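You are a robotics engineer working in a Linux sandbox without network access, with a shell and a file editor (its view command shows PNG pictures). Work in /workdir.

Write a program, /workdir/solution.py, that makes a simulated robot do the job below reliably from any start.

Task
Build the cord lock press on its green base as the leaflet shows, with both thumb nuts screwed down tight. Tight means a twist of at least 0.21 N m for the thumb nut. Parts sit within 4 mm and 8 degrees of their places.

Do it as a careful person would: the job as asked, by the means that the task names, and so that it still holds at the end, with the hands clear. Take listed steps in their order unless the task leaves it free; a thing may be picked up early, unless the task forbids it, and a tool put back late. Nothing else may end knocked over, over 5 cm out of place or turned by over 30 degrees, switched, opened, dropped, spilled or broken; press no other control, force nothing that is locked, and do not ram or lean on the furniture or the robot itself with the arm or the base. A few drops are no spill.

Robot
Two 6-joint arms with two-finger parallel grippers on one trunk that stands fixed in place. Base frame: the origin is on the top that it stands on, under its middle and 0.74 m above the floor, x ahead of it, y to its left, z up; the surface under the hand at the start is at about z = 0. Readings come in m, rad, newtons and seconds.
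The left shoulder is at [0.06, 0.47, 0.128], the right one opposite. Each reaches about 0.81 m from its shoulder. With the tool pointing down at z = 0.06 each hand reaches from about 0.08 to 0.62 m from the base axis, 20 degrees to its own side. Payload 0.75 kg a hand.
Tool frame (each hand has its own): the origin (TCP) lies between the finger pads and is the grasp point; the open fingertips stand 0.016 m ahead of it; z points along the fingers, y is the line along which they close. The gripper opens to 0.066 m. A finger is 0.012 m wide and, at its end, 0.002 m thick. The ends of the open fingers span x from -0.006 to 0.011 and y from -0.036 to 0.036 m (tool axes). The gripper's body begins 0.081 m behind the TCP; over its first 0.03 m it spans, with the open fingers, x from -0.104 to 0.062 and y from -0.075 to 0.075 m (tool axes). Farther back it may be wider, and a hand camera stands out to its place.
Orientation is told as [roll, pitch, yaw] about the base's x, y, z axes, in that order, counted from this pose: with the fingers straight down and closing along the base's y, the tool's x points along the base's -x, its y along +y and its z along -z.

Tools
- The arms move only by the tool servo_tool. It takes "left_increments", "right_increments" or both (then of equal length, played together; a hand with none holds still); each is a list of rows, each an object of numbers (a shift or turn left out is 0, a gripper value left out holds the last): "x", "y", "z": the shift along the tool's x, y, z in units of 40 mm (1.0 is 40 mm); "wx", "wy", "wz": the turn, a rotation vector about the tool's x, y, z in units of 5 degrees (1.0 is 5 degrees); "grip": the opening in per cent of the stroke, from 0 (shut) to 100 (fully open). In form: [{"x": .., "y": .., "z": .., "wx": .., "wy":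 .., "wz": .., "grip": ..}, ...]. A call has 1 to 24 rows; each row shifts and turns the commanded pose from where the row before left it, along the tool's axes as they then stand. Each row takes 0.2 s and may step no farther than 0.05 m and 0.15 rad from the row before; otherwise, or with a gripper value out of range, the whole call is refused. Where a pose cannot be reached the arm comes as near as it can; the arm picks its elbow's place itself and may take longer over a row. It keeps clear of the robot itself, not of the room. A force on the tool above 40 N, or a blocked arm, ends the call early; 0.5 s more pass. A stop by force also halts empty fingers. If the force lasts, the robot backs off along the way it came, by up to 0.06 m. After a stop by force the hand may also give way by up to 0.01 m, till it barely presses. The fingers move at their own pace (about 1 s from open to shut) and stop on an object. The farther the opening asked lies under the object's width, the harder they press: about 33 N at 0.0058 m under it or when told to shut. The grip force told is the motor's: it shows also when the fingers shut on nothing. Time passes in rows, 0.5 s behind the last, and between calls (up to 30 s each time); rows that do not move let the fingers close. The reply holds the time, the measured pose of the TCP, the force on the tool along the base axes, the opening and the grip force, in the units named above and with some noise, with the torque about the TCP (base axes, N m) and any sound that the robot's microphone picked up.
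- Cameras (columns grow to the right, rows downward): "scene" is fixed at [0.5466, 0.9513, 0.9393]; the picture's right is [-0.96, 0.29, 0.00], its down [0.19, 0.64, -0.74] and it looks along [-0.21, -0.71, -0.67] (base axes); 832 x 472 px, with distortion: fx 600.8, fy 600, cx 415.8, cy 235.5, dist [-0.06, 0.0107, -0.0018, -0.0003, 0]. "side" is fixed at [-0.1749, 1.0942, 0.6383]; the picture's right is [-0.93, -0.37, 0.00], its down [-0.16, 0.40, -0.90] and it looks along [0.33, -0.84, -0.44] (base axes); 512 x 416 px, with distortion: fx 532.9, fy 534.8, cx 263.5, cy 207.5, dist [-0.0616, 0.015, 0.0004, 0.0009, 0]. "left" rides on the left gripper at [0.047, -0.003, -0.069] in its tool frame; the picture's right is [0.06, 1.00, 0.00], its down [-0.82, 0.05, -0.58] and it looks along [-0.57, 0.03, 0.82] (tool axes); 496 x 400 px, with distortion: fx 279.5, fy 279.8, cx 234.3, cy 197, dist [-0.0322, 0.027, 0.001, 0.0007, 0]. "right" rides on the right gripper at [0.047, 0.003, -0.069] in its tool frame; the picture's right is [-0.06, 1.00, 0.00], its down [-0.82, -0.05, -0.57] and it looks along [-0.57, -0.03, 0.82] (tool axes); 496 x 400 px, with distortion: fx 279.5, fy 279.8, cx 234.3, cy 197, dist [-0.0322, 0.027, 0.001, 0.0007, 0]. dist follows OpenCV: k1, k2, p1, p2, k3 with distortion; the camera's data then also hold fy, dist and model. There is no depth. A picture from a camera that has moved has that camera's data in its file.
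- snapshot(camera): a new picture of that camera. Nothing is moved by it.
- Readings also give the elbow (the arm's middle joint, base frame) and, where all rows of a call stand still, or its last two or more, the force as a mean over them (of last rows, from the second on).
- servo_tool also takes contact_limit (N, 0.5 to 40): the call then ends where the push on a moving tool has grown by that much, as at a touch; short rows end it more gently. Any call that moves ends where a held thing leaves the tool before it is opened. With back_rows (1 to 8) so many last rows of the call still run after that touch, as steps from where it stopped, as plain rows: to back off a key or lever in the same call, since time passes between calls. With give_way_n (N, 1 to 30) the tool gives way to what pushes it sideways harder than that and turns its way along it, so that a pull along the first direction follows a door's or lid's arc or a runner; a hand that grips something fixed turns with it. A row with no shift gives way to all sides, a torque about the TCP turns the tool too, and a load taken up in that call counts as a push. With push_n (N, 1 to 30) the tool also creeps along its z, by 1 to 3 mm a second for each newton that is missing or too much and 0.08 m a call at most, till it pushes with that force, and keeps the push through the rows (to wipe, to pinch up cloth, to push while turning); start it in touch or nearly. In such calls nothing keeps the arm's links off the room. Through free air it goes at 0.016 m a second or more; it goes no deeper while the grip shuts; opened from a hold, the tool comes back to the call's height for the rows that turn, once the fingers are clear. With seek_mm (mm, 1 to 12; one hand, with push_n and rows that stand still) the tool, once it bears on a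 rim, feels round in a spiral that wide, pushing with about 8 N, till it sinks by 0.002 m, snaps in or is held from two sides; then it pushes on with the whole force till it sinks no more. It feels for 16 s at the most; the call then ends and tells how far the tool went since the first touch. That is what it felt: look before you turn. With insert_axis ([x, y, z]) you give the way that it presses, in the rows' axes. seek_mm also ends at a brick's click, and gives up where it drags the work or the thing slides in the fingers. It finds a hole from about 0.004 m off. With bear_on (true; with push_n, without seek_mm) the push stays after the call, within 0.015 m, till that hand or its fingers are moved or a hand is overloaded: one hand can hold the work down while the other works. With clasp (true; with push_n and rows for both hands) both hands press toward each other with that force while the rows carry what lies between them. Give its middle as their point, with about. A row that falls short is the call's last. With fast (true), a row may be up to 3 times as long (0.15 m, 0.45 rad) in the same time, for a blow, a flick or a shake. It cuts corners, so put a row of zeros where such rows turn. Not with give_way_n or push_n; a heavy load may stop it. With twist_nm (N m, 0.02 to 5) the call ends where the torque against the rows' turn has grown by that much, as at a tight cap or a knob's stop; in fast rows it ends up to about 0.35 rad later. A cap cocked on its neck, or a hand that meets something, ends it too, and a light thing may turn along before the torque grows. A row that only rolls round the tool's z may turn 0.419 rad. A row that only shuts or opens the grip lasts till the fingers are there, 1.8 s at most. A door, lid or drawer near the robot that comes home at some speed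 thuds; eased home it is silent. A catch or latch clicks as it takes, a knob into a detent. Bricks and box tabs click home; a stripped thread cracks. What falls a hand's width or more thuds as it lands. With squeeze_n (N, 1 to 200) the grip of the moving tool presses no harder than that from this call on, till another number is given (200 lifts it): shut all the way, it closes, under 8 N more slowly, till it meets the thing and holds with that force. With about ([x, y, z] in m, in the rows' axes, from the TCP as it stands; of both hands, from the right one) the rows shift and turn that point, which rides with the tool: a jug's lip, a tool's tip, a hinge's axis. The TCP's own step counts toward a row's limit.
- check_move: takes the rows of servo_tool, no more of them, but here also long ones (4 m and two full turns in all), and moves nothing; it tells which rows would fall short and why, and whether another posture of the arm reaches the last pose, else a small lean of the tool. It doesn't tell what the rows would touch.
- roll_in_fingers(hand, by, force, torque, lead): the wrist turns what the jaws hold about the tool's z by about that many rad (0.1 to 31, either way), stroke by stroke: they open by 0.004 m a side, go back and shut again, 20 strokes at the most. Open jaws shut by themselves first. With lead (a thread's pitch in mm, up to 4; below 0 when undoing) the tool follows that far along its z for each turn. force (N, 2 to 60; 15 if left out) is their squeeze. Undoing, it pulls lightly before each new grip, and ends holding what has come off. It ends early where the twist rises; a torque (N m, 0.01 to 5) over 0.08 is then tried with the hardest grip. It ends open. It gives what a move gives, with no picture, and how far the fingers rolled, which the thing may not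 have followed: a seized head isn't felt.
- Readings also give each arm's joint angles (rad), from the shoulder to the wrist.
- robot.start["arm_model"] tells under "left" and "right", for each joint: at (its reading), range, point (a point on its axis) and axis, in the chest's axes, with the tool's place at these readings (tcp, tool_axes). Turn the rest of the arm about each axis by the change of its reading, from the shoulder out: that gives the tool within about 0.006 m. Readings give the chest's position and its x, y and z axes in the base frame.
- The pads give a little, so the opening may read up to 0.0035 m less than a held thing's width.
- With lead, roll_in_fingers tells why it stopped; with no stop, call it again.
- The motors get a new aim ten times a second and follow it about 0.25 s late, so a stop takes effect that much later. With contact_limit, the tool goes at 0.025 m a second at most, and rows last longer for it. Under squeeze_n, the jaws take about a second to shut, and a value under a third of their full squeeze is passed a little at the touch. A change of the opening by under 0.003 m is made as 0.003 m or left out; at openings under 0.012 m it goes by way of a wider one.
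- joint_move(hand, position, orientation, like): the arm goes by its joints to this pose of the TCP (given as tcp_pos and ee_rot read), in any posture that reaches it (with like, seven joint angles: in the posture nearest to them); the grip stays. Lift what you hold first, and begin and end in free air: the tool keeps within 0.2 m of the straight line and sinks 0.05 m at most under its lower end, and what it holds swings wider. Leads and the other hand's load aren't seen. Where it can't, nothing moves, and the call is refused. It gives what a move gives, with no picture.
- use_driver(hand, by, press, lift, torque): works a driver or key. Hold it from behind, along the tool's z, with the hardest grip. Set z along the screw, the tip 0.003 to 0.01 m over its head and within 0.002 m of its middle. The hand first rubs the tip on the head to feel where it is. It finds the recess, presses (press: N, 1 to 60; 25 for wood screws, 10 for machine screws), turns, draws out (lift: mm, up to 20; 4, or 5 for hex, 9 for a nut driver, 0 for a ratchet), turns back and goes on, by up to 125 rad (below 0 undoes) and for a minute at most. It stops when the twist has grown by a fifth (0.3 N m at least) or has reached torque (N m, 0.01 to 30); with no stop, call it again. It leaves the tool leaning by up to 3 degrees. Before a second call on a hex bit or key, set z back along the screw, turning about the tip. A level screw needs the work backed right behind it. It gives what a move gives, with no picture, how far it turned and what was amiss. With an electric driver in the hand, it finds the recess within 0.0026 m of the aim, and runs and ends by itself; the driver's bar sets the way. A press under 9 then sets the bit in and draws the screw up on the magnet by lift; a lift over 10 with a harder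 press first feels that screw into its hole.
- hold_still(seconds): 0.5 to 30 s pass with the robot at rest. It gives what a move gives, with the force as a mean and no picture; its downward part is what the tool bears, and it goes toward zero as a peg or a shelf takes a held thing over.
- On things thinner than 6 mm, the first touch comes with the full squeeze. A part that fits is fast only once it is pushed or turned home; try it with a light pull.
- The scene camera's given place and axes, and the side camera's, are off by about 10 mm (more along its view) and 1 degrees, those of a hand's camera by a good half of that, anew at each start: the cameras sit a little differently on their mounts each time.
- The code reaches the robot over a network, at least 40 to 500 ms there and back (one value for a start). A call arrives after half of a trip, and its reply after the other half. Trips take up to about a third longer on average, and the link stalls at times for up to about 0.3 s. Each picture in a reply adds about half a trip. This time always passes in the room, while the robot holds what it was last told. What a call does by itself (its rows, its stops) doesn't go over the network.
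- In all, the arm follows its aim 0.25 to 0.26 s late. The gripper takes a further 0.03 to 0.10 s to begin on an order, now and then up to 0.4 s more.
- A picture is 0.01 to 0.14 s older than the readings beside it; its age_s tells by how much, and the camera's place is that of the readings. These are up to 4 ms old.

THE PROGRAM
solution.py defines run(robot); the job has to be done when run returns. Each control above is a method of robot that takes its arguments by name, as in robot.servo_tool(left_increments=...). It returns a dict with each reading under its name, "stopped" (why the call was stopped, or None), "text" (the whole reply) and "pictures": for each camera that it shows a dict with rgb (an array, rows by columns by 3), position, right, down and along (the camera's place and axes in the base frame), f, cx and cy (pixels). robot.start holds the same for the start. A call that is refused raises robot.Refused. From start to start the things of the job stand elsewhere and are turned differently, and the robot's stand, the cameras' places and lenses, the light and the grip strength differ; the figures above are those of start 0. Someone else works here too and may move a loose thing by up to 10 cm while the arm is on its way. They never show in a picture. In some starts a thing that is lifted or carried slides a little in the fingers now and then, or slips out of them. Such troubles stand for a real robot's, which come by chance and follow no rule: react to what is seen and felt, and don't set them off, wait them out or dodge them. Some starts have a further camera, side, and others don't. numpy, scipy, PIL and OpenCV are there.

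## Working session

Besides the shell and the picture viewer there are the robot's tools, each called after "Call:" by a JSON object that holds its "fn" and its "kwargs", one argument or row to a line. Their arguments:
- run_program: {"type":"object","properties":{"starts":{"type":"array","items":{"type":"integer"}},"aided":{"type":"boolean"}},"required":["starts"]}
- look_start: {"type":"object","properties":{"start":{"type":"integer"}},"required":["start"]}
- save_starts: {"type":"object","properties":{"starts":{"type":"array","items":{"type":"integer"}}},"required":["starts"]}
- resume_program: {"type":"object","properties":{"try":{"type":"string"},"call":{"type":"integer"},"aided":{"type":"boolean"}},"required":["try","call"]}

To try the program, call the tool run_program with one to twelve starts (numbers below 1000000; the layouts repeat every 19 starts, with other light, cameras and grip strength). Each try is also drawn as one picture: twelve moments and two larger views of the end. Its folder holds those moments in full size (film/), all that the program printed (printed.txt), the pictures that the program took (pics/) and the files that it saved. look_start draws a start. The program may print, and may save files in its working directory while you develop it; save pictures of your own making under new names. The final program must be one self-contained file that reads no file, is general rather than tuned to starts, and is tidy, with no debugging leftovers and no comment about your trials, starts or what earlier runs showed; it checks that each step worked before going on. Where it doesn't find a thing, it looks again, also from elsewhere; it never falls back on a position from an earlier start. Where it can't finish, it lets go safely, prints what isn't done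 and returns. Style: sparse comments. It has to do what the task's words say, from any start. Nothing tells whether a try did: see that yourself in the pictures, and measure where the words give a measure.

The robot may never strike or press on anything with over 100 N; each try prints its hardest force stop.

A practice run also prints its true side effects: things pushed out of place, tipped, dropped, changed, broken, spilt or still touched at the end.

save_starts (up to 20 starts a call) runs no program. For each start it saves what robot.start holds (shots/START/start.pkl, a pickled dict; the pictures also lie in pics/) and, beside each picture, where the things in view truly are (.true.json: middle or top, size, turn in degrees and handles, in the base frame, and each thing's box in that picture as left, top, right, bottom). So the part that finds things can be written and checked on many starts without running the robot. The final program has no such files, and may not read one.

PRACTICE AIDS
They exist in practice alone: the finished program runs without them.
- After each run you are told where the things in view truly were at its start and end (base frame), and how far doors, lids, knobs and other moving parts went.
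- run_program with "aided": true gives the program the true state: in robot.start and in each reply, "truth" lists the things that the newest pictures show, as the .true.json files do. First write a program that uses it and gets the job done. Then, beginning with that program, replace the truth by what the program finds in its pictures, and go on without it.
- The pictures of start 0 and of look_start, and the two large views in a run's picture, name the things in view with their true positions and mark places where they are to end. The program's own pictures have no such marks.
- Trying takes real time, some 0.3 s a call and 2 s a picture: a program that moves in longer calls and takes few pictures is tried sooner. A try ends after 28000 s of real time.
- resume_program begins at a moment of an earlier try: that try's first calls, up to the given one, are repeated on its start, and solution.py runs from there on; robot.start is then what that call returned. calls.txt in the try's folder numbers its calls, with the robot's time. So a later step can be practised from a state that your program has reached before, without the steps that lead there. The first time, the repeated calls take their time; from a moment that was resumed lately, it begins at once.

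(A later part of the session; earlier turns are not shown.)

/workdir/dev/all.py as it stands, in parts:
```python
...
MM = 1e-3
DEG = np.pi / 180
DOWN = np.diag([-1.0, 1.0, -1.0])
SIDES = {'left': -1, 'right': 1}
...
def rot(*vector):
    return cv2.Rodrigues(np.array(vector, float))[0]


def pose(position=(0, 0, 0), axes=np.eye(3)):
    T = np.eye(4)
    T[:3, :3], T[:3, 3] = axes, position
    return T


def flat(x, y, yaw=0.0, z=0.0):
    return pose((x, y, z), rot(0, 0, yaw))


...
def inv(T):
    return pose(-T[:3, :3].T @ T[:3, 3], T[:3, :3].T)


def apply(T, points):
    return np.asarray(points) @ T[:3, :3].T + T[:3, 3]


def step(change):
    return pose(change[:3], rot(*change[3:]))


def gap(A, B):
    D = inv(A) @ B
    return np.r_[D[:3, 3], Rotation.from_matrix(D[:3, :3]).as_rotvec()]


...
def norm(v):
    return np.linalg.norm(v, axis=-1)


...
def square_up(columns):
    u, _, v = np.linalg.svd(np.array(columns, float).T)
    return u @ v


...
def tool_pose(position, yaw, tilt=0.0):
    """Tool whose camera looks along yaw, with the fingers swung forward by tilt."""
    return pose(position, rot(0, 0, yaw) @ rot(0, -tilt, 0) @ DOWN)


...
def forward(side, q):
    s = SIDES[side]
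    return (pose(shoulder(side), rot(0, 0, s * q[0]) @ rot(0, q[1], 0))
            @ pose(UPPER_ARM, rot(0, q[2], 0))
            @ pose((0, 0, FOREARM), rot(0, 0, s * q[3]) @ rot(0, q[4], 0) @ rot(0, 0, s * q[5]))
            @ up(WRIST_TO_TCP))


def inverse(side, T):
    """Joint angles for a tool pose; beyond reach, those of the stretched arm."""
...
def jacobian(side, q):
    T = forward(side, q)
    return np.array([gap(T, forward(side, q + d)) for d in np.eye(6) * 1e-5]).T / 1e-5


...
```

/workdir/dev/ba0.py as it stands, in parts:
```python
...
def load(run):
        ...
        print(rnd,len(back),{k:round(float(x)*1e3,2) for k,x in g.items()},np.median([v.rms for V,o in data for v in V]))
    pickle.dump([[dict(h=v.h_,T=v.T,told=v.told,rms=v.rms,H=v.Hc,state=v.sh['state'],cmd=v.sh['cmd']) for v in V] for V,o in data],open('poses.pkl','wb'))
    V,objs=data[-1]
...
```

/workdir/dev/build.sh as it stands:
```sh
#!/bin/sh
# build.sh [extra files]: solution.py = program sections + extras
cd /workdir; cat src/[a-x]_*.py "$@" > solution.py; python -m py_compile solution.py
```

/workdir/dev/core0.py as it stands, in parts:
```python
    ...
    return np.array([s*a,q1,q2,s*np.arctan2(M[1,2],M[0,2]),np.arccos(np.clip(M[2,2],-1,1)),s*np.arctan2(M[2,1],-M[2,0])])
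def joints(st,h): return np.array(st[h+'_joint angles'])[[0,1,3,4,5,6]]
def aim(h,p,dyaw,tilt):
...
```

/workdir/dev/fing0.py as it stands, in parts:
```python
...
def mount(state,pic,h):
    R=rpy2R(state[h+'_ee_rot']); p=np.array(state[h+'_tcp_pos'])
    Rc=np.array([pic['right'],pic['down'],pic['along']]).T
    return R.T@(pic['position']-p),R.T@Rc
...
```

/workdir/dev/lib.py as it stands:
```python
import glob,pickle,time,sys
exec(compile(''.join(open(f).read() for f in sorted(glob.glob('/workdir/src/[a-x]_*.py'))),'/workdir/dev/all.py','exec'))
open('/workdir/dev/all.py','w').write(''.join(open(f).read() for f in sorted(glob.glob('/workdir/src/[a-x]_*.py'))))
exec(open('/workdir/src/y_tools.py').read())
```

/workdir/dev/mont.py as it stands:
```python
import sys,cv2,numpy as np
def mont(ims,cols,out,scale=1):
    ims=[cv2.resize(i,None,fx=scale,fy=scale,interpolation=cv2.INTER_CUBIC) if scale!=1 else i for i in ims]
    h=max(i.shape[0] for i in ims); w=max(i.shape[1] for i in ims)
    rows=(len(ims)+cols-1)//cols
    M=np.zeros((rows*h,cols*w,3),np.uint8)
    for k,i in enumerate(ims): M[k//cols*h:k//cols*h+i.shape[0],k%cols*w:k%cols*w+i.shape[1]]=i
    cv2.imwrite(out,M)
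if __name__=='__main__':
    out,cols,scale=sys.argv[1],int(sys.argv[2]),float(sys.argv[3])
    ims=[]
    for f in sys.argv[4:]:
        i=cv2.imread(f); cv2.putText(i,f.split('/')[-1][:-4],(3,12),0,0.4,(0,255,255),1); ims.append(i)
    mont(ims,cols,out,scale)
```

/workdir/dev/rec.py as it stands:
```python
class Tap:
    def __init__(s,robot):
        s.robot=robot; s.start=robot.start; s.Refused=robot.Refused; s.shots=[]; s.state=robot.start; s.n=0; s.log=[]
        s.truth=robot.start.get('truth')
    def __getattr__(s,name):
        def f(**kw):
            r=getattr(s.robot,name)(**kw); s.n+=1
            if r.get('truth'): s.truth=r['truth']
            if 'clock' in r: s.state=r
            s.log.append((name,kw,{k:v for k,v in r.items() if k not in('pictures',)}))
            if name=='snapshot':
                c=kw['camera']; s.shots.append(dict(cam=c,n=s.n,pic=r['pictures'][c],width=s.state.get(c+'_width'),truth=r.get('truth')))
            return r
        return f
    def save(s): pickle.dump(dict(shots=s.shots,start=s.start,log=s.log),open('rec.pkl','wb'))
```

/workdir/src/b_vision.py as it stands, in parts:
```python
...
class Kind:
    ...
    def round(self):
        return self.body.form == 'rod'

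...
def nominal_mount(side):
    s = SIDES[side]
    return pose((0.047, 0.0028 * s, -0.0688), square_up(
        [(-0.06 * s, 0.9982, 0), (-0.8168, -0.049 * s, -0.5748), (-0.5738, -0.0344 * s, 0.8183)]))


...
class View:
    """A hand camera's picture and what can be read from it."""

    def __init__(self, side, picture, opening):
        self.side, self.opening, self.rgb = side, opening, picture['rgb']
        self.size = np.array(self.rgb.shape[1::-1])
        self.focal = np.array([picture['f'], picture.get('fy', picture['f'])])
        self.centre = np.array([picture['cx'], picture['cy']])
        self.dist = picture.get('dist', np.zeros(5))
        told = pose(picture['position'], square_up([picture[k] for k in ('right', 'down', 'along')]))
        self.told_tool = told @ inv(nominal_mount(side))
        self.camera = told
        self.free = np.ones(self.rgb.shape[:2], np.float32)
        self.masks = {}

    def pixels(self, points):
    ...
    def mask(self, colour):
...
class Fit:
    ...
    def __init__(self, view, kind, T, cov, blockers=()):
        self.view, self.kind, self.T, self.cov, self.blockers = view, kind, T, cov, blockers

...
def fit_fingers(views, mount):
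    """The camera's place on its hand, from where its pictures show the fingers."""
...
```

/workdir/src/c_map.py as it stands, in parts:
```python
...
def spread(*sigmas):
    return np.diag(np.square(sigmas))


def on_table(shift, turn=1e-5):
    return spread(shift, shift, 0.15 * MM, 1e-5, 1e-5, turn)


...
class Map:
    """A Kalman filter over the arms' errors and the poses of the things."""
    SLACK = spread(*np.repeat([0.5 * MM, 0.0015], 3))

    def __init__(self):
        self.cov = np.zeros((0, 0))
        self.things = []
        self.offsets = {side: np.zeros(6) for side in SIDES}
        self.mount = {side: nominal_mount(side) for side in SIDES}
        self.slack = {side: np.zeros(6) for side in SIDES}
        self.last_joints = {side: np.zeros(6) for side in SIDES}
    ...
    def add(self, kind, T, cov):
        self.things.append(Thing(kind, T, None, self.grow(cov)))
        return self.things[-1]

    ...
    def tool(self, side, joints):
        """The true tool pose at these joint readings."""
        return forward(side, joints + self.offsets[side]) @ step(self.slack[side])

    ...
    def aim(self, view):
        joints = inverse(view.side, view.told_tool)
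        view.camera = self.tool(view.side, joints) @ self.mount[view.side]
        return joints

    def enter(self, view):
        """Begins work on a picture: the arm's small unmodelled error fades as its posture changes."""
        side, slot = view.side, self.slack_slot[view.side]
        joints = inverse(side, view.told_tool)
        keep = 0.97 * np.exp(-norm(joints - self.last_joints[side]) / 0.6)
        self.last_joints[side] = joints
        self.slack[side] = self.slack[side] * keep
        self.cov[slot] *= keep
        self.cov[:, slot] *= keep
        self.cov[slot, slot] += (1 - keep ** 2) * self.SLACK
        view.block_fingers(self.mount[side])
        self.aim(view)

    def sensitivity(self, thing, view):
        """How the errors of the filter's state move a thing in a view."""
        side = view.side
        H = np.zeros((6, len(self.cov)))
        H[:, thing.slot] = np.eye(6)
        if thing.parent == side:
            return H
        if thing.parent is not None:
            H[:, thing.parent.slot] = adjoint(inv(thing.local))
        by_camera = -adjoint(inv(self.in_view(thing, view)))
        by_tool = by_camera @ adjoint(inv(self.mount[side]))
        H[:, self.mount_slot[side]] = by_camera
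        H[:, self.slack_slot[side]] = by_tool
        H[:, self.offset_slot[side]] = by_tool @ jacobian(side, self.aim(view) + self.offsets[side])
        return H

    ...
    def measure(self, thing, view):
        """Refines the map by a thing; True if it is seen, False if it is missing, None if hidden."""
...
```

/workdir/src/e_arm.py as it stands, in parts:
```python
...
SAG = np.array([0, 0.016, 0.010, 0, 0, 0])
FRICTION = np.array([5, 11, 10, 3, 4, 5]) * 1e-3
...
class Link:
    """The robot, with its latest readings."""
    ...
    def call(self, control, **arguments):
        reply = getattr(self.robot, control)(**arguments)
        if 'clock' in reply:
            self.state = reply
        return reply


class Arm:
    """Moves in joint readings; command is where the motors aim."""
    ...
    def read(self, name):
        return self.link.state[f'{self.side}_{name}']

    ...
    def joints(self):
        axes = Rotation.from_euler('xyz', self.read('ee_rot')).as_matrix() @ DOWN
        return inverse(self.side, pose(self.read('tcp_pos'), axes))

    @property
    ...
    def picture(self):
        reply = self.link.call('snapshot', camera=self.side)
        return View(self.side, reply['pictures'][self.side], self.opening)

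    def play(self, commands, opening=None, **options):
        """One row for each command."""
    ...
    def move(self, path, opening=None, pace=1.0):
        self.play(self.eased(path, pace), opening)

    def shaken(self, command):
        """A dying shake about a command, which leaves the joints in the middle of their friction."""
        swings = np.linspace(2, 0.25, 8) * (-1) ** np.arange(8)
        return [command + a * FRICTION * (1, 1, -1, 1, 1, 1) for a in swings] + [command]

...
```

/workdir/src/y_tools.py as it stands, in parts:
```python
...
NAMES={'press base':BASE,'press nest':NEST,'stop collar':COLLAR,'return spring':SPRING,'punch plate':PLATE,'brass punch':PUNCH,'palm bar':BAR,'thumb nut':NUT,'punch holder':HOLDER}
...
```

```bash
cd /workdir/dev; cat > e2.py <<'EOF'
from lib import *
np.set_printoptions(formatter={'float':lambda x:'%5.1f'%x})
def cmds(d,side):
    st=d['start']; J=lambda r:inverse(side,pose(r[side+'_tcp_pos'],Rotation.from_euler('xyz',r[side+'_ee_rot']).as_matrix()@DOWN))
    C=forward(side,J(st)-SAG); out=[]
    for name,kw,r in d['log']:
        if name!='servo_tool' or side+'_increments' not in kw: continue
        for w in kw[side+'_increments']: C=C@step(np.array([w['x']*.04,w['y']*.04,w['z']*.04,w['wx']*5*DEG,w['wy']*5*DEG,w['wz']*5*DEG]))
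        out.append((len(kw[side+'_increments']),inverse(side,C),J(r),r))
    return out
if __name__=='__main__':
  for k in(7,8):
    o=cmds(pickle.load(open(f'/workdir/runs/006_start{k}/rec.pkl','rb')),'right')[12:12+24]; t=0
    for n,c,q,r in o: print(n,(c-o[0][1])*1e3,'lag',(q-c)*1e3,round(r['clock']-t,1)); t=r['clock']
    print(q)
EOF
python e2.py
```

```text
Traceback (most recent call last):
  File "/workdir/dev/e2.py", line 15, in <module>
    print(q)
          ^
NameError: name 'q' is not defined
```

```bash
cd /workdir/dev; python - <<'EOF'
import pickle
d=pickle.load(open('/workdir/runs/006_start7/rec.pkl','rb')); print(len(d['log']))
EOF
ls ../runs/006_start7; head -c 1500 ../runs/006_start7/calls.txt | tail -c 700; tail -3 ../runs/006_start7/calls.txt | cut -c1-400
```

```text
43
calls.txt
film
film.png
pics
printed.txt
rec.pkl
solution.py
o_tool
42 57.4 s snapshot
43 60.0 s servo_tool
44 63.9 s servo_tool
45 66.3 s servo_tool
46 68.7 s servo_tool
47 70.9 s servo_tool
48 73.2 s servo_tool
49 75.3 s servo_tool
50 77.5 s servo_tool
51 79.7 s servo_tool
52 81.1 s servo_tool
53 83.5 s servo_tool
54 85.9 s servo_tool
55 88.0 s servo_tool
56 90.2 s servo_tool
57 92.4 s servo_tool
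58 94.6 s servo_tool
59 96.8 s servo_tool
60 98.2 s servo_tool
61 100.6 s servo_tool
62 103.0 s servo_tool
63 106.2 s servo_tool
64 109.3 s servo_tool
65 112.5 s servo_tool
66 115.7 s servo_tool
67 118.9 s servo_tool
68 120.4 s servo_tool
69 122.8 s servo_tool
70 125.2 s servo_tool
71 128.4 s servo_tool
72 131.6 s servo_tool
73 134.8 s servo_tool
74 137.9 s105 213.5 s servo_tool
106 216.7 s servo_tool
107 219.8 s servo_tool
```

```bash
cd /workdir; cat > dev/x2.py <<'EOF'
def run(robot):
    tap=Tap(robot); link=Link(tap); arms={s:Arm(link,s) for s in SIDES}
    park=lambda s:inverse(s,tool_pose((.27,-.45*SIDES[s],.27),0,0))
    arms['left'].move([park('left')])
    a=arms['right']; side='right'; S=np.array([1,1,-1,1,1,1]); L=[]; t0=time.time()
    def note(tag): L.append((tag,a.command.copy(),a.joints,link.state['clock'],time.time()-t0))
    for tilt,x,y in((.3,.33,0.),(0,.3,-.1)):
        q0=inverse(side,tool_pose((x,y,.2),1.2,tilt)); a.move([q0-.04*S]); a.move([q0]); note('arrive'); c0=a.command
        for i in range(4): link.call('hold_still',seconds=4); note('hold')
        for sg,n in((1,10),(-1,18),(1,14)):
            for i in range(n): a.play([a.command+sg*S*FRICTION*.25]); note('ramp')
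        for i in range(6):
            a.move([q0+.04*S*(-1)**i]); a.move([q0]); note('back'); a.play(a.shaken(c0)); note('shake')
        for A,n,rep in((1,8,1),(1.5,8,1),(.8,8,2),(1.1,8,2)):
          for i in range(2):
            a.move([q0+.04*S*(-1)**i]); a.move([q0]); a.play([c0+A*S*FRICTION*(-1)**j for j in range(n) for r in range(rep)]+[c0]); note(f'd{A}x{rep}')
    pickle.dump(L,open('L.pkl','wb'))
EOF
dev/build.sh src/y_tools.py dev/rec.py dev/x2.py
```

```text
(no output)
```

Call:
{"fn": "run_program", "kwargs": {
  "starts": [7]
}}

```text
start 7: the program ran to its end; ended at 261 s after 181 calls; force stops 0; side effects: none; picture: runs/007_start7/film.png
truly, at the start (base frame, m): press base middle [0.345, -0.079, 0.067], turned -101.0 degrees; press nest middle [0.39, 0.063, 0.013], turned 29.0 degrees; brass punch middle [0.167, -0.153, 0.019], turned 82.0 degrees; press nest middle [0.492, 0.022, 0.013], turned 170.0 degrees; brass punch middle [0.392, -0.43, 0.019], turned 74.0 degrees; press nest middle [0.212, -0.086, 0.013], turned -28.0 degrees; brass punch middle [0.399, -0.219, 0.019], turned 68.0 degrees; stop collar middle [0.073, -0.04, 0.01], turned -131.0 degrees; return spring middle [0.443, 0.062, 0.023], turned -124.0 degrees; stop collar middle [0.475, 0.12, 0.01], turned 121.0 degrees; return spring middle [0.507, -0.214, 0.023], turned -112.0 degrees; punch plate middle [0.246, 0.042, 0.006], turned 89.0 degrees; palm bar middle [0.447, -0.1, 0.007], turned -93.0 degrees; thumb nut middle [0.445, -0.306, 0.007], turned -60.0 degrees; thumb nut middle [0.261, -0.384, 0.007], turned -34.0 degrees; punch holder middle [0.31, -0.27, 0.012], turned 0.0 degrees
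truly, at the end (base frame, m): press base middle [0.345, -0.079, 0.067], turned -101.0 degrees; press nest middle [0.39, 0.063, 0.013], turned 29.0 degrees; brass punch middle [0.167, -0.153, 0.019], turned 82.0 degrees; press nest middle [0.492, 0.022, 0.013], turned 170.0 degrees; brass punch middle [0.392, -0.43, 0.019], turned 74.0 degrees; press nest middle [0.212, -0.086, 0.013], turned -28.0 degrees; brass punch middle [0.399, -0.219, 0.019], turned 68.0 degrees; stop collar middle [0.073, -0.04, 0.01], turned -131.0 degrees; return spring middle [0.443, 0.062, 0.023], turned -124.0 degrees; stop collar middle [0.475, 0.12, 0.01], turned 121.0 degrees; return spring middle [0.507, -0.214, 0.023], turned -112.0 degrees; punch plate middle [0.246, 0.042, 0.006], turned 89.0 degrees; palm bar middle [0.447, -0.1, 0.007], turned -93.0 degrees; thumb nut middle [0.445, -0.306, 0.007], turned -60.0 degrees; thumb nut middle [0.261, -0.384, 0.007], turned -34.0 degrees; punch holder middle [0.31, -0.27, 0.012], turned 0.0 degrees
```

```bash
cd /workdir/dev; python - <<'EOF'
import pickle,numpy as np,glob
np.set_printoptions(formatter={'float':lambda x:'%5.1f'%x})
L=pickle.load(open(sorted(glob.glob('/workdir/runs/*start7/L.pkl'))[-1],'rb'))
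n=len(L)//2
for a,b in zip(L[:n],L[n:]):
    print('%-7s'%a[0],'c%5.1f'%((a[1]-L[0][1])[1]*1e3),(a[2]-L[0][1])*1e3,'|',(b[2]-L[n][1])[:3]*1e3, '%.0f %.0f'%(a[3],a[4]))
EOF
```

```text
arrive  c  0.0 [ -2.9   5.2  29.8  -2.9  -6.5  -8.2] | [ -7.9   5.9  24.5] 7 3
hold    c  0.0 [ -2.6   6.7  26.1  -2.6  -6.3  -7.9] | [ -7.7   8.5  19.1] 12 5
hold    c  0.0 [ -2.2   8.2  23.0  -2.7  -4.7  -7.4] | [ -6.9   8.4  18.9] 17 7
hold    c  0.0 [ -1.5   9.8  20.4  -3.0  -3.8  -6.6] | [ -6.4   9.6  16.8] 21 9
hold    c  0.0 [ -1.2   8.7  22.6  -2.7  -6.8  -6.5] | [ -5.7  10.6  14.6] 26 12
ramp    c  2.7 [ -1.1  10.0  20.1  -2.7  -5.7  -6.3] | [ -5.4  10.7  14.4] 26 12
ramp    c  5.5 [ -1.7  13.9  19.5  -1.2  -2.5  -5.5] | [ -6.5  13.4  14.2] 27 13
ramp    c  8.2 [ -1.3  15.9  18.8  -0.1   1.3  -5.5] | [ -6.7  13.3  15.0] 28 14
ramp    c 11.0 [  0.2  17.8  16.4  -0.0  -1.1  -4.0] | [ -3.2  18.0  15.4] 29 14
ramp    c 13.7 [  1.4  21.8  16.4   1.6  -1.8  -1.6] | [ -3.8  18.4  14.8] 30 14
ramp    c 16.5 [  0.5  22.7  15.0   3.9  -0.8  -2.9] | [ -2.7  19.0  13.5] 30 15
ramp    c 19.2 [  0.8  26.5  10.3   7.2   2.5  -2.3] | [  0.4  24.3  12.8] 31 15
ramp    c 22.0 [  2.1  27.6   7.6   6.8   4.1  -1.0] | [  3.2  26.9  11.3] 32 16
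ramp    c 24.7 [  3.4  30.2   8.3   8.1   3.0  -0.2] | [  4.5  27.1  13.0] 33 17
ramp    c 27.5 [  3.7  32.7   2.7   8.4   4.2   0.2] | [  6.0  29.0  11.5] 34 17
ramp    c 24.7 [  3.6  31.4   4.8   8.7   1.4   0.0] | [  6.2  30.1   9.5] 34 18
ramp    c 22.0 [  3.7  31.8   3.8   8.7   2.0   0.2] | [  6.1  29.5  10.4] 35 18
ramp    c 19.2 [  4.2  32.4   2.9   7.2   4.1   1.0] | [  5.9  30.5   8.9] 36 18
ramp    c 16.5 [  4.4  32.2   2.9   7.1   4.3   1.2] | [  6.2  30.9   8.3] 37 19
ramp    c 13.7 [  4.6  31.8   3.3   6.9   5.3   1.5] | [  6.2  30.4   8.8] 38 19
ramp    c 11.0 [  3.4  31.8   3.5   8.9   7.4  -0.1] | [  4.0  30.2   9.5] 38 20
ramp    c  8.2 [  4.1  33.1   0.3   2.5   3.1   2.1] | [  3.9  29.2  10.5] 39 21
ramp    c  5.5 [  4.0  32.7   0.9   2.5   2.9   1.9] | [  1.6  29.3   9.8] 40 21
ramp    c  2.7 [  3.6  31.1   6.9   4.4   0.9   0.9] | [  1.9  29.5  12.4] 41 22
ramp    c  0.0 [  2.3  32.1   5.6   2.9   3.0  -1.9] | [  1.8  29.2  12.5] 42 22
ramp    c -2.7 [  1.4  31.2   7.1   5.0   3.7  -3.2] | [  2.1  28.8  13.2] 42 22
ramp    c -5.5 [  1.1  31.3   6.8   2.6   4.6  -2.0] | [ -0.6  27.8  12.6] 43 23
ramp    c -8.2 [  0.1  24.6  17.9   2.7  -7.9  -4.2] | [ -2.3  26.1  13.1] 44 24
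ramp    c-11.0 [ -1.8  20.2  20.2   3.5  -8.8  -5.2] | [ -3.2  21.8  17.1] 45 24
ramp    c-13.7 [ -1.9  21.1  18.0   3.1  -5.5  -5.1] | [ -5.1  12.2  28.8] 46 25
ramp    c-16.5 [ -3.2  17.5  22.3  -1.0  -6.8  -7.3] | [ -5.7  12.0  29.1] 46 25
ramp    c-19.2 [ -3.9  13.8  24.2  -1.7  -7.3  -6.8] | [ -7.2  12.3  28.4] 47 26
ramp    c-22.0 [ -4.4  14.2  23.2  -2.0  -4.7  -7.2] | [-10.3   9.1  29.8] 48 26
ramp    c-19.2 [ -5.2  14.7  22.4  -1.7  -4.3  -8.0] | [-10.2  10.2  28.1] 49 27
ramp    c-16.5 [ -5.1  13.0  25.2  -2.0  -7.5  -6.0] | [-10.5   9.6  29.0] 50 28
ramp    c-13.7 [ -5.1  13.1  24.8  -2.0  -7.1  -5.9] | [-10.4   9.1  29.4] 50 28
ramp    c-11.0 [ -5.2  13.4  24.0  -0.9  -6.4  -6.3] | [-10.6   9.3  28.8] 51 28
ramp    c -8.2 [ -5.2  13.4  23.6  -0.9  -6.1  -6.3] | [ -9.9   8.7  30.0] 52 29
ramp    c -5.5 [ -5.2  13.4  23.2  -1.0  -5.7  -6.2] | [-10.2   8.7  29.7] 53 29
ramp    c -2.7 [ -5.3  11.7  15.6  -0.7   3.6  -6.9] | [ -8.9   9.1  28.1] 54 30
ramp    c  0.0 [ -4.3  12.2  14.9  -0.3   4.0  -5.1] | [ -7.5   9.3  27.8] 54 30
ramp    c  2.7 [ -3.5  16.1  12.4   2.1   4.9  -5.0] | [ -5.5   9.4  27.6] 55 31
ramp    c  5.5 [ -4.1  17.1  12.3   4.3   4.5  -6.1] | [ -3.5   9.6  27.8] 56 31
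ramp    c  8.2 [ -1.8  17.6  10.8   2.0   3.0  -3.3] | [ -3.4  16.2  19.7] 57 32
ramp    c 11.0 [ -1.4  16.6  12.8   4.3   0.4  -3.5] | [ -2.5  16.7  18.0] 58 32
ramp    c 13.7 [  1.6  19.3  10.4   2.0   1.7  -0.0] | [ -2.2  18.2  19.5] 58 33
ramp    c 16.5 [  4.0  25.0   9.2   1.6   4.3   4.1] | [  0.6  19.6  17.3] 59 33
back    c  0.0 [ -0.7  36.1   3.2   6.2   5.0  -1.7] | [  0.9  26.5  16.2] 62 35
shake   c  0.0 [ -1.5  25.9  15.0   2.6   4.8  -3.7] | [ -0.3  22.0  17.5] 64 36
back    c  0.0 [ -6.5  13.4  19.0   1.5  -3.1 -13.6] | [ -9.0   2.8  27.9] 66 37
shake   c  0.0 [ -0.3  25.3  12.1   3.2  -0.7  -0.6] | [ -4.2  17.5  13.5] 69 39
back    c  0.0 [  0.5  39.1   1.3   6.8   4.0  -0.8] | [ -3.1  17.1  28.1] 72 40
shake   c  0.0 [ -2.3  29.6  12.3   3.3   0.9  -4.7] | [ -2.6  14.7  28.6] 74 42
back    c  0.0 [ -6.6  12.6  21.9  -0.9  -1.5 -14.2] | [ -4.7   7.0  29.5] 76 43
shake   c  0.0 [ -1.3  20.1  17.5   2.9  -0.9  -6.4] | [ -3.2  20.3  15.0] 79 44
back    c  0.0 [  0.3  43.0  -2.2   5.0   5.2   1.4] | [ -2.4  29.5   6.5] 81 46
shake   c  0.0 [ -1.9  27.3  17.7   3.1  -4.3  -2.5] | [ -3.2  19.5  21.8] 83 47
back    c  0.0 [ -7.6  18.2  13.4   0.6  -0.5 -11.5] | [ -9.0  -1.5  42.9] 86 49
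shake   c  0.0 [ -1.8  26.9   9.1   3.2   0.7  -3.9] | [ -5.2  13.3  23.9] 88 50
d1x1    c  0.0 [ -0.7  30.7   9.7  -0.3   4.9  -0.3] | [ -3.3  17.4  25.3] 93 53
d1x1    c  0.0 [ -4.5  16.3  17.5   4.0  -5.1  -8.5] | [ -6.4  10.3  23.0] 98 55
d1.5x1  c  0.0 [ -2.6  23.4  25.3   3.5 -10.0  -6.4] | [ -1.3  15.4  27.5] 102 58
d1.5x1  c  0.0 [ -5.1  18.4  24.8   4.1  -5.2  -7.7] | [ -4.7  11.5  26.3] 107 61
d0.8x2  c  0.0 [ -3.7  23.4  22.6   0.8  -3.7  -5.7] | [ -4.2  18.8  21.2] 114 65
d0.8x2  c  0.0 [ -4.3  17.0  18.4   6.1  -3.3  -7.9] | [ -3.3   8.1  30.0] 120 68
d1.1x2  c  0.0 [ -3.4  17.3  30.1   3.0 -12.7  -8.9] | [ -1.0  17.6  25.0] 126 72
d1.1x2  c  0.0 [ -2.8  20.1  22.0   1.4  -1.7  -6.6] | [ -0.9  15.1  24.4] 133 75
```

```bash
cd /workdir/dev; cat > e3.py <<'EOF'
from lib import *
D=pickle.load(open('poses.pkl','rb')); R={}
for run in D:
  for h in SIDES:
    V=[v for v in run if v['h']==h and v['rms']<.45]; Q={}
    for v in V:
        r=v['state']; T=pose(r[h+'_tcp_pos'],Rotation.from_euler('xyz',r[h+'_ee_rot']).as_matrix()@DOWN); q0=np.array(r[h+'_joint angles'])[[0,1,3,4,5,6]]
        J=jacobian(h,q0); W=np.repeat([.2*MM,.0008],3)**-2.
        fus=lambda T:q0+np.linalg.solve((J.T*W)@J+np.eye(6)/.0005**2,(J.T*W)@gap(forward(h,q0),T))
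        for k,q in dict(pic=inverse(h,v['told']@inv(nominal_mount(h))),pose=inverse(h,T),joint=q0,fused=fus(T)).items(): Q.setdefault(k,[]).append(q)
    print(h,'pic-joint',np.mean(np.array(Q['pic'])-Q['joint'],0)*1e3,np.std(np.array(Q['pic'])-Q['joint'],0)*1e3,'pose-joint',np.mean(np.array(Q['pose'])-Q['joint'],0)*1e3,np.std(np.array(Q['pose'])-Q['joint'],0)*1e3)
    from scipy.optimize import least_squares
    for k,qs in Q.items():
        def res(x): return np.array([gap(forward(h,q+np.r_[x[:5],0])@nominal_mount(h)@step(x[5:]),v['T']) for q,v in zip(qs,V)])
        L=[np.linalg.cholesky(np.linalg.inv(np.linalg.inv(v['H']/6)+spread(*np.repeat([.2*MM,.0007],3)))).T for v in V]
        s=least_squares(lambda x:np.concatenate([l@r for l,r in zip(L,res(x))]),np.zeros(11),x_scale=.01,loss='soft_l1'); R.setdefault(k,[]).append(np.r_[s.cost/len(V),1.48*np.median(np.abs(res(s.x)),0)*1e3])
for k,x in R.items(): print(k,np.mean(x,0))
EOF
python e3.py
```

```text
left pic-joint [ 0.73 -0.66  1.19  0.57 -0.54  1.8 ] [0.64 0.88 1.48 0.9  0.93 0.7 ] pose-joint [-0.01 -0.06  0.5  -0.17 -0.81  1.11] [0.66 0.85 1.35 1.01 1.3  1.12]
right pic-joint [-1.13 -0.87  1.13  1.13 -0.42 -0.73] [0.68 0.85 1.39 0.85 1.32 0.69] pose-joint [ 0.08 -0.06  0.19  0.09 -0.48  0.53] [0.68 0.95 1.31 1.04 1.23 1.09]
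left pic-joint [-0.69 -1.53  2.43  1.05 -1.58 -0.23] [0.61 1.06 1.46 0.82 0.93 0.79] pose-joint [ 0.14 -0.25  0.42 -0.01 -0.85  1.28] [0.7  1.18 1.62 0.84 1.29 0.96]
right pic-joint [ 0.42 -1.01  1.17  0.2  -0.42  1.31] [0.6  0.63 0.88 0.9  0.62 1.31] pose-joint [ 0.02 -0.37  0.46 -0.21 -0.73  0.72] [0.56 0.66 0.9  0.8  0.78 1.38]
left pic-joint [-0.51  1.06 -1.92  0.16 -0.47 -0.52] [0.58 0.68 1.11 1.1  0.98 0.91] pose-joint [ 0.07 -0.14  0.22  0.16 -0.46  0.69] [0.78 0.64 1.03 1.26 1.18 0.94]
right pic-joint [ 0.64  1.34 -2.81 -0.69  0.51  1.93] [0.8  0.97 1.49 0.83 1.2  0.83] pose-joint [-0.09 -0.08 -0.12  0.05 -0.53  0.64] [0.85 0.92 1.01 0.8  1.03 0.89]
pic [4.97 0.69 0.76 0.75 1.81 1.77 1.62]
pose [5.41 0.73 0.77 0.78 1.83 2.06 1.91]
joint [5.87 0.78 0.8  0.73 2.09 1.81 1.84]
fused [5.21 0.73 0.76 0.75 1.76 1.75 1.73]
```

```bash
cd /workdir/src && python - <<'EOF'
s=open('b_vision.py').read()
s=s.replace("""    def __init__(self, side, picture, opening):
        self.side, self.opening, self.rgb = side, opening, picture['rgb']""","""    def __init__(self, side, picture, joints, opening):
        self.side, self.joints, self.opening, self.rgb = side, joints, opening, picture['rgb']""")
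s=s.replace("""        told = pose(picture['position'], square_up([picture[k] for k in ('right', 'down', 'along')]))
        self.told_tool = told @ inv(nominal_mount(side))
        self.camera = told
""","""        self.camera = forward(side, joints) @ nominal_mount(side)
""")
open('b_vision.py','w').write(s)
s=open('c_map.py').read()
s=s.replace("""        joints = inverse(view.side, view.told_tool)
        view.camera = self.tool(view.side, joints) @ self.mount[view.side]
        return joints
""","""        view.camera = self.tool(view.side, view.joints) @ self.mount[view.side]
""")
s=s.replace("""        joints = inverse(side, view.told_tool)
        keep = 0.97 * np.exp(-norm(joints - self.last_joints[side]) / 0.6)
        self.last_joints[side] = joints
""","""        keep = 0.85 * np.exp(-norm(view.joints - self.last_joints[side]) / 0.6)
        self.last_joints[side] = view.joints
""")
s=s.replace("jacobian(side, self.aim(view) + self.offsets[side])","jacobian(side, view.joints + self.offsets[side])")
s=s.replace("[0.5 * MM, 0.0015]","[0.6 * MM, 0.0017]")
open('c_map.py','w').write(s)
s=open('e_arm.py').read()
s=s.replace("""        axes = Rotation.from_euler('xyz', self.read('ee_rot')).as_matrix() @ DOWN
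        return inverse(self.side, pose(self.read('tcp_pos'), axes))
""","""        \"\"\"The joint readings, steadied by the reading of the tool's pose.\"\"\"
        q = np.delete(self.read('joint angles'), 2)
        axes = Rotation.from_euler('xyz', self.read('ee_rot')).as_matrix() @ DOWN
        miss = gap(forward(self.side, q), pose(self.read('tcp_pos'), axes))
        J = jacobian(self.side, q)
        weighted = J.T * np.repeat([0.3 * MM, 0.001], 3) ** -2.0
        return q + np.linalg.solve(weighted @ J + np.eye(6) / 0.0005 ** 2, weighted @ miss)
""")
s=s.replace("reply['pictures'][self.side], self.opening)","reply['pictures'][self.side], self.joints, self.opening)")
open('e_arm.py','w').write(s)
EOF
cat >> y_tools.py <<'EOF'
def load_views(path):
    d=pickle.load(open(path,'rb')); V=[]; state=d['start']; shots=iter(d['shots']); objs={}
    class L: pass
    for name,kw,r in d['log']:
        if 'clock' in r: state=r
        if name=='snapshot':
            s=next(shots); L.state=state
            if s['cam'] in SIDES: a=Arm(L,s['cam']); V.append(View(s['cam'],s['pic'],a.joints,a.opening)); V[-1].n=s['n']; V[-1].truth=s['truth']
            for t in s['truth'] or []: objs.setdefault((t['name'],*np.round(t['centre'],2)),t)
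    return V,list(objs.values())
EOF
cd ../dev; cat > e4.py <<'EOF'
from lib import *
from scipy.optimize import least_squares
names={}
for k in range(10):
    V,objs=load_views(f'/workdir/runs/006_start{k}/rec.pkl'); m=Map()
    for t in objs:
        if t['name'] not in NAMES: names.setdefault(t['name'],[]).append(t)
    for side in SIDES: m.mount[side]=fit_fingers([v for v in V if v.side==side][1:5],nominal_mount(side))
    for t in sorted(objs,key=lambda t:t['name']!='press base'):
        if t['name'] in NAMES: m.add(NAMES[t['name']],flat(*t['centre'][:2],np.radians(t['yaw'])),on_table(.0005,.01 if not NAMES[t['name']].round else 1e-5))
    for v in V: m.enter(v); m.measure(m.things[0],v)
    lf=[t for t in objs if t['name']=='press leaflet'][0]; L=flat(*lf['centre'][:2],np.radians(lf['yaw']+90))
    obs=[]
    for v in V:
        m.enter(v)
        for t in m.things: m.measure(t,v)
        g=(v.mask('green')>.5).astype(np.uint8); n,lab,st,ce=cv2.connectedComponentsWithStats(g)
        c=v.pixels(apply(inv(v.camera)@L,(-.07,-.11,.04)))
        for i in range(1,n):
            if st[i,4]>400 and norm(ce[i]-c)<40:
                hull=cv2.convexHull(np.argwhere(lab==i)[:,::-1].astype(np.int32)); q=cv2.approxPolyDP(hull,5,True)[:,0].astype(float)
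                if len(q)==4 and cv2.erode(v.free,np.ones((7,7)))[lab==i].min()>0: obs.append((v,q))
    def pts(x): return apply(pose((x[0],x[1],x[2]),rot(0,-x[3],0)),[(a*x[4]/2,b*x[5]/2,0) for a in(-1,1) for b in(-1,1)])
    def res(x): return np.concatenate([(lambda u:(u-q[np.argmin(norm(u[:,None]-q),1)]).ravel())(v.pixels(apply(inv(v.camera)@L,pts(x)))) for v,q in obs])
    if obs:
        s=least_squares(res,[-.07,-.11,.04,.96,.06,.14],loss='soft_l1',x_scale=.01); print(k,len(obs),lf['centre'],lf['size'],lf['yaw'],s.x*1e3,round(np.median(np.abs(s.fun)),2))
for n,ts in names.items(): print(n,len(ts),ts[0]['size'],np.min([t['centre'] for t in ts],0),np.max([t['centre'] for t in ts],0))
EOF
python e4.py
```

```text
0 11 [0.563, 0.089, 0.133] [0.42, 0.193, 0.265] -92.0 [ -65.96 -100.74   56.59 1592.15   -0.    157.27] 1.56
1 5 [0.615, -0.045, 0.133] [0.42, 0.193, 0.265] -97.0 [ -81.53 -102.5    42.16  978.87    0.    156.45] 3.22Traceback (most recent call last):
  File "/workdir/dev/e4.py", line 12, in <module>
    lf=[t for t in objs if t['name']=='press leaflet'][0]; L=flat(*lf['centre'][:2],np.radians(lf['yaw']+90))
       ~~~~~~~~~~~~~~~~~~~~~~~~~~~~~~~~~~~~~~~~~~~~~~~^^^
IndexError: list index out of range
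```

```bash
cd /workdir/dev; sed -i "s/    lf=\[t for t in objs if t\['name'\]=='press leaflet'\]\[0\]; /    lf=[t for t in objs if t['name']=='press leaflet']\n    if not lf: continue\n    lf=lf[0]; /; s/\[-.07,-.11,.04,.96,.06,.14\]/[-.066,-.1,.045,.96,.066,.157]/; s/def res(x): return np.concatenate(\[(lambda u:(u-q\[np.argmin(norm(u\[:,None\]-q),1)\]).ravel())/def res(x): return np.concatenate([(lambda u:(q-u[np.argmin(norm(q[:,None]-u),1)]).ravel())/" e4.py; python e4.py; python mont.py v.png 4 1 $(ls ../runs/006_start2/pics/*_left.png | sed -n '2,11p' | awk 'NR==2||NR==3||NR==6||NR==8||NR==9||NR==10') $(ls ../runs/006_start2/pics/*_right.png | sed -n '2,11p'| awk 'NR==1||NR==2||NR==5||NR==8||NR==9||NR==10')
```

```text
0 11 [0.563, 0.089, 0.133] [0.42, 0.193, 0.265] -92.0 [ -72.56 -100.7    44.15 1090.46   47.04  156.87] 2.74
1 5 [0.615, -0.045, 0.133] [0.42, 0.193, 0.265] -97.0 [ -73.61 -101.35   49.49 1025.51   48.09  156.71] 2.02
3 4 [0.576, -0.145, 0.133] [0.42, 0.193, 0.265] -95.0 [ -73.5  -102.76   42.62 1103.79   49.11  154.97] 2.58
6 7 [0.624, 0.004, 0.133] [0.42, 0.193, 0.265] -86.0 [ -72.48  -99.34   42.97 1093.93   46.7   154.9 ] 2.77
8 8 [0.641, -0.024, 0.133] [0.42, 0.193, 0.265] -90.0 [ -72.99 -101.31   43.71 1069.27   46.43  156.94] 2.29
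9 6 [0.595, -0.077, 0.133] [0.42, 0.193, 0.265] -90.0 [ -73.41 -102.46   42.91 1075.74   48.93  159.21] 2.52
press leaflet 6 [0.42, 0.193, 0.265] [ 0.56 -0.14  0.13] [0.64 0.09 0.13]
large housing 23 [0.029, 0.018, 0.036] [0.2  0.23 0.02] [0.27 0.49 0.02]
large plunger 3 [0.014, 0.009, 0.031] [0.44 0.29 0.02] [0.44 0.39 0.02]
large spring 9 [0.009, 0.009, 0.018] [0.38 0.33 0.02] [0.43 0.48 0.02]
```

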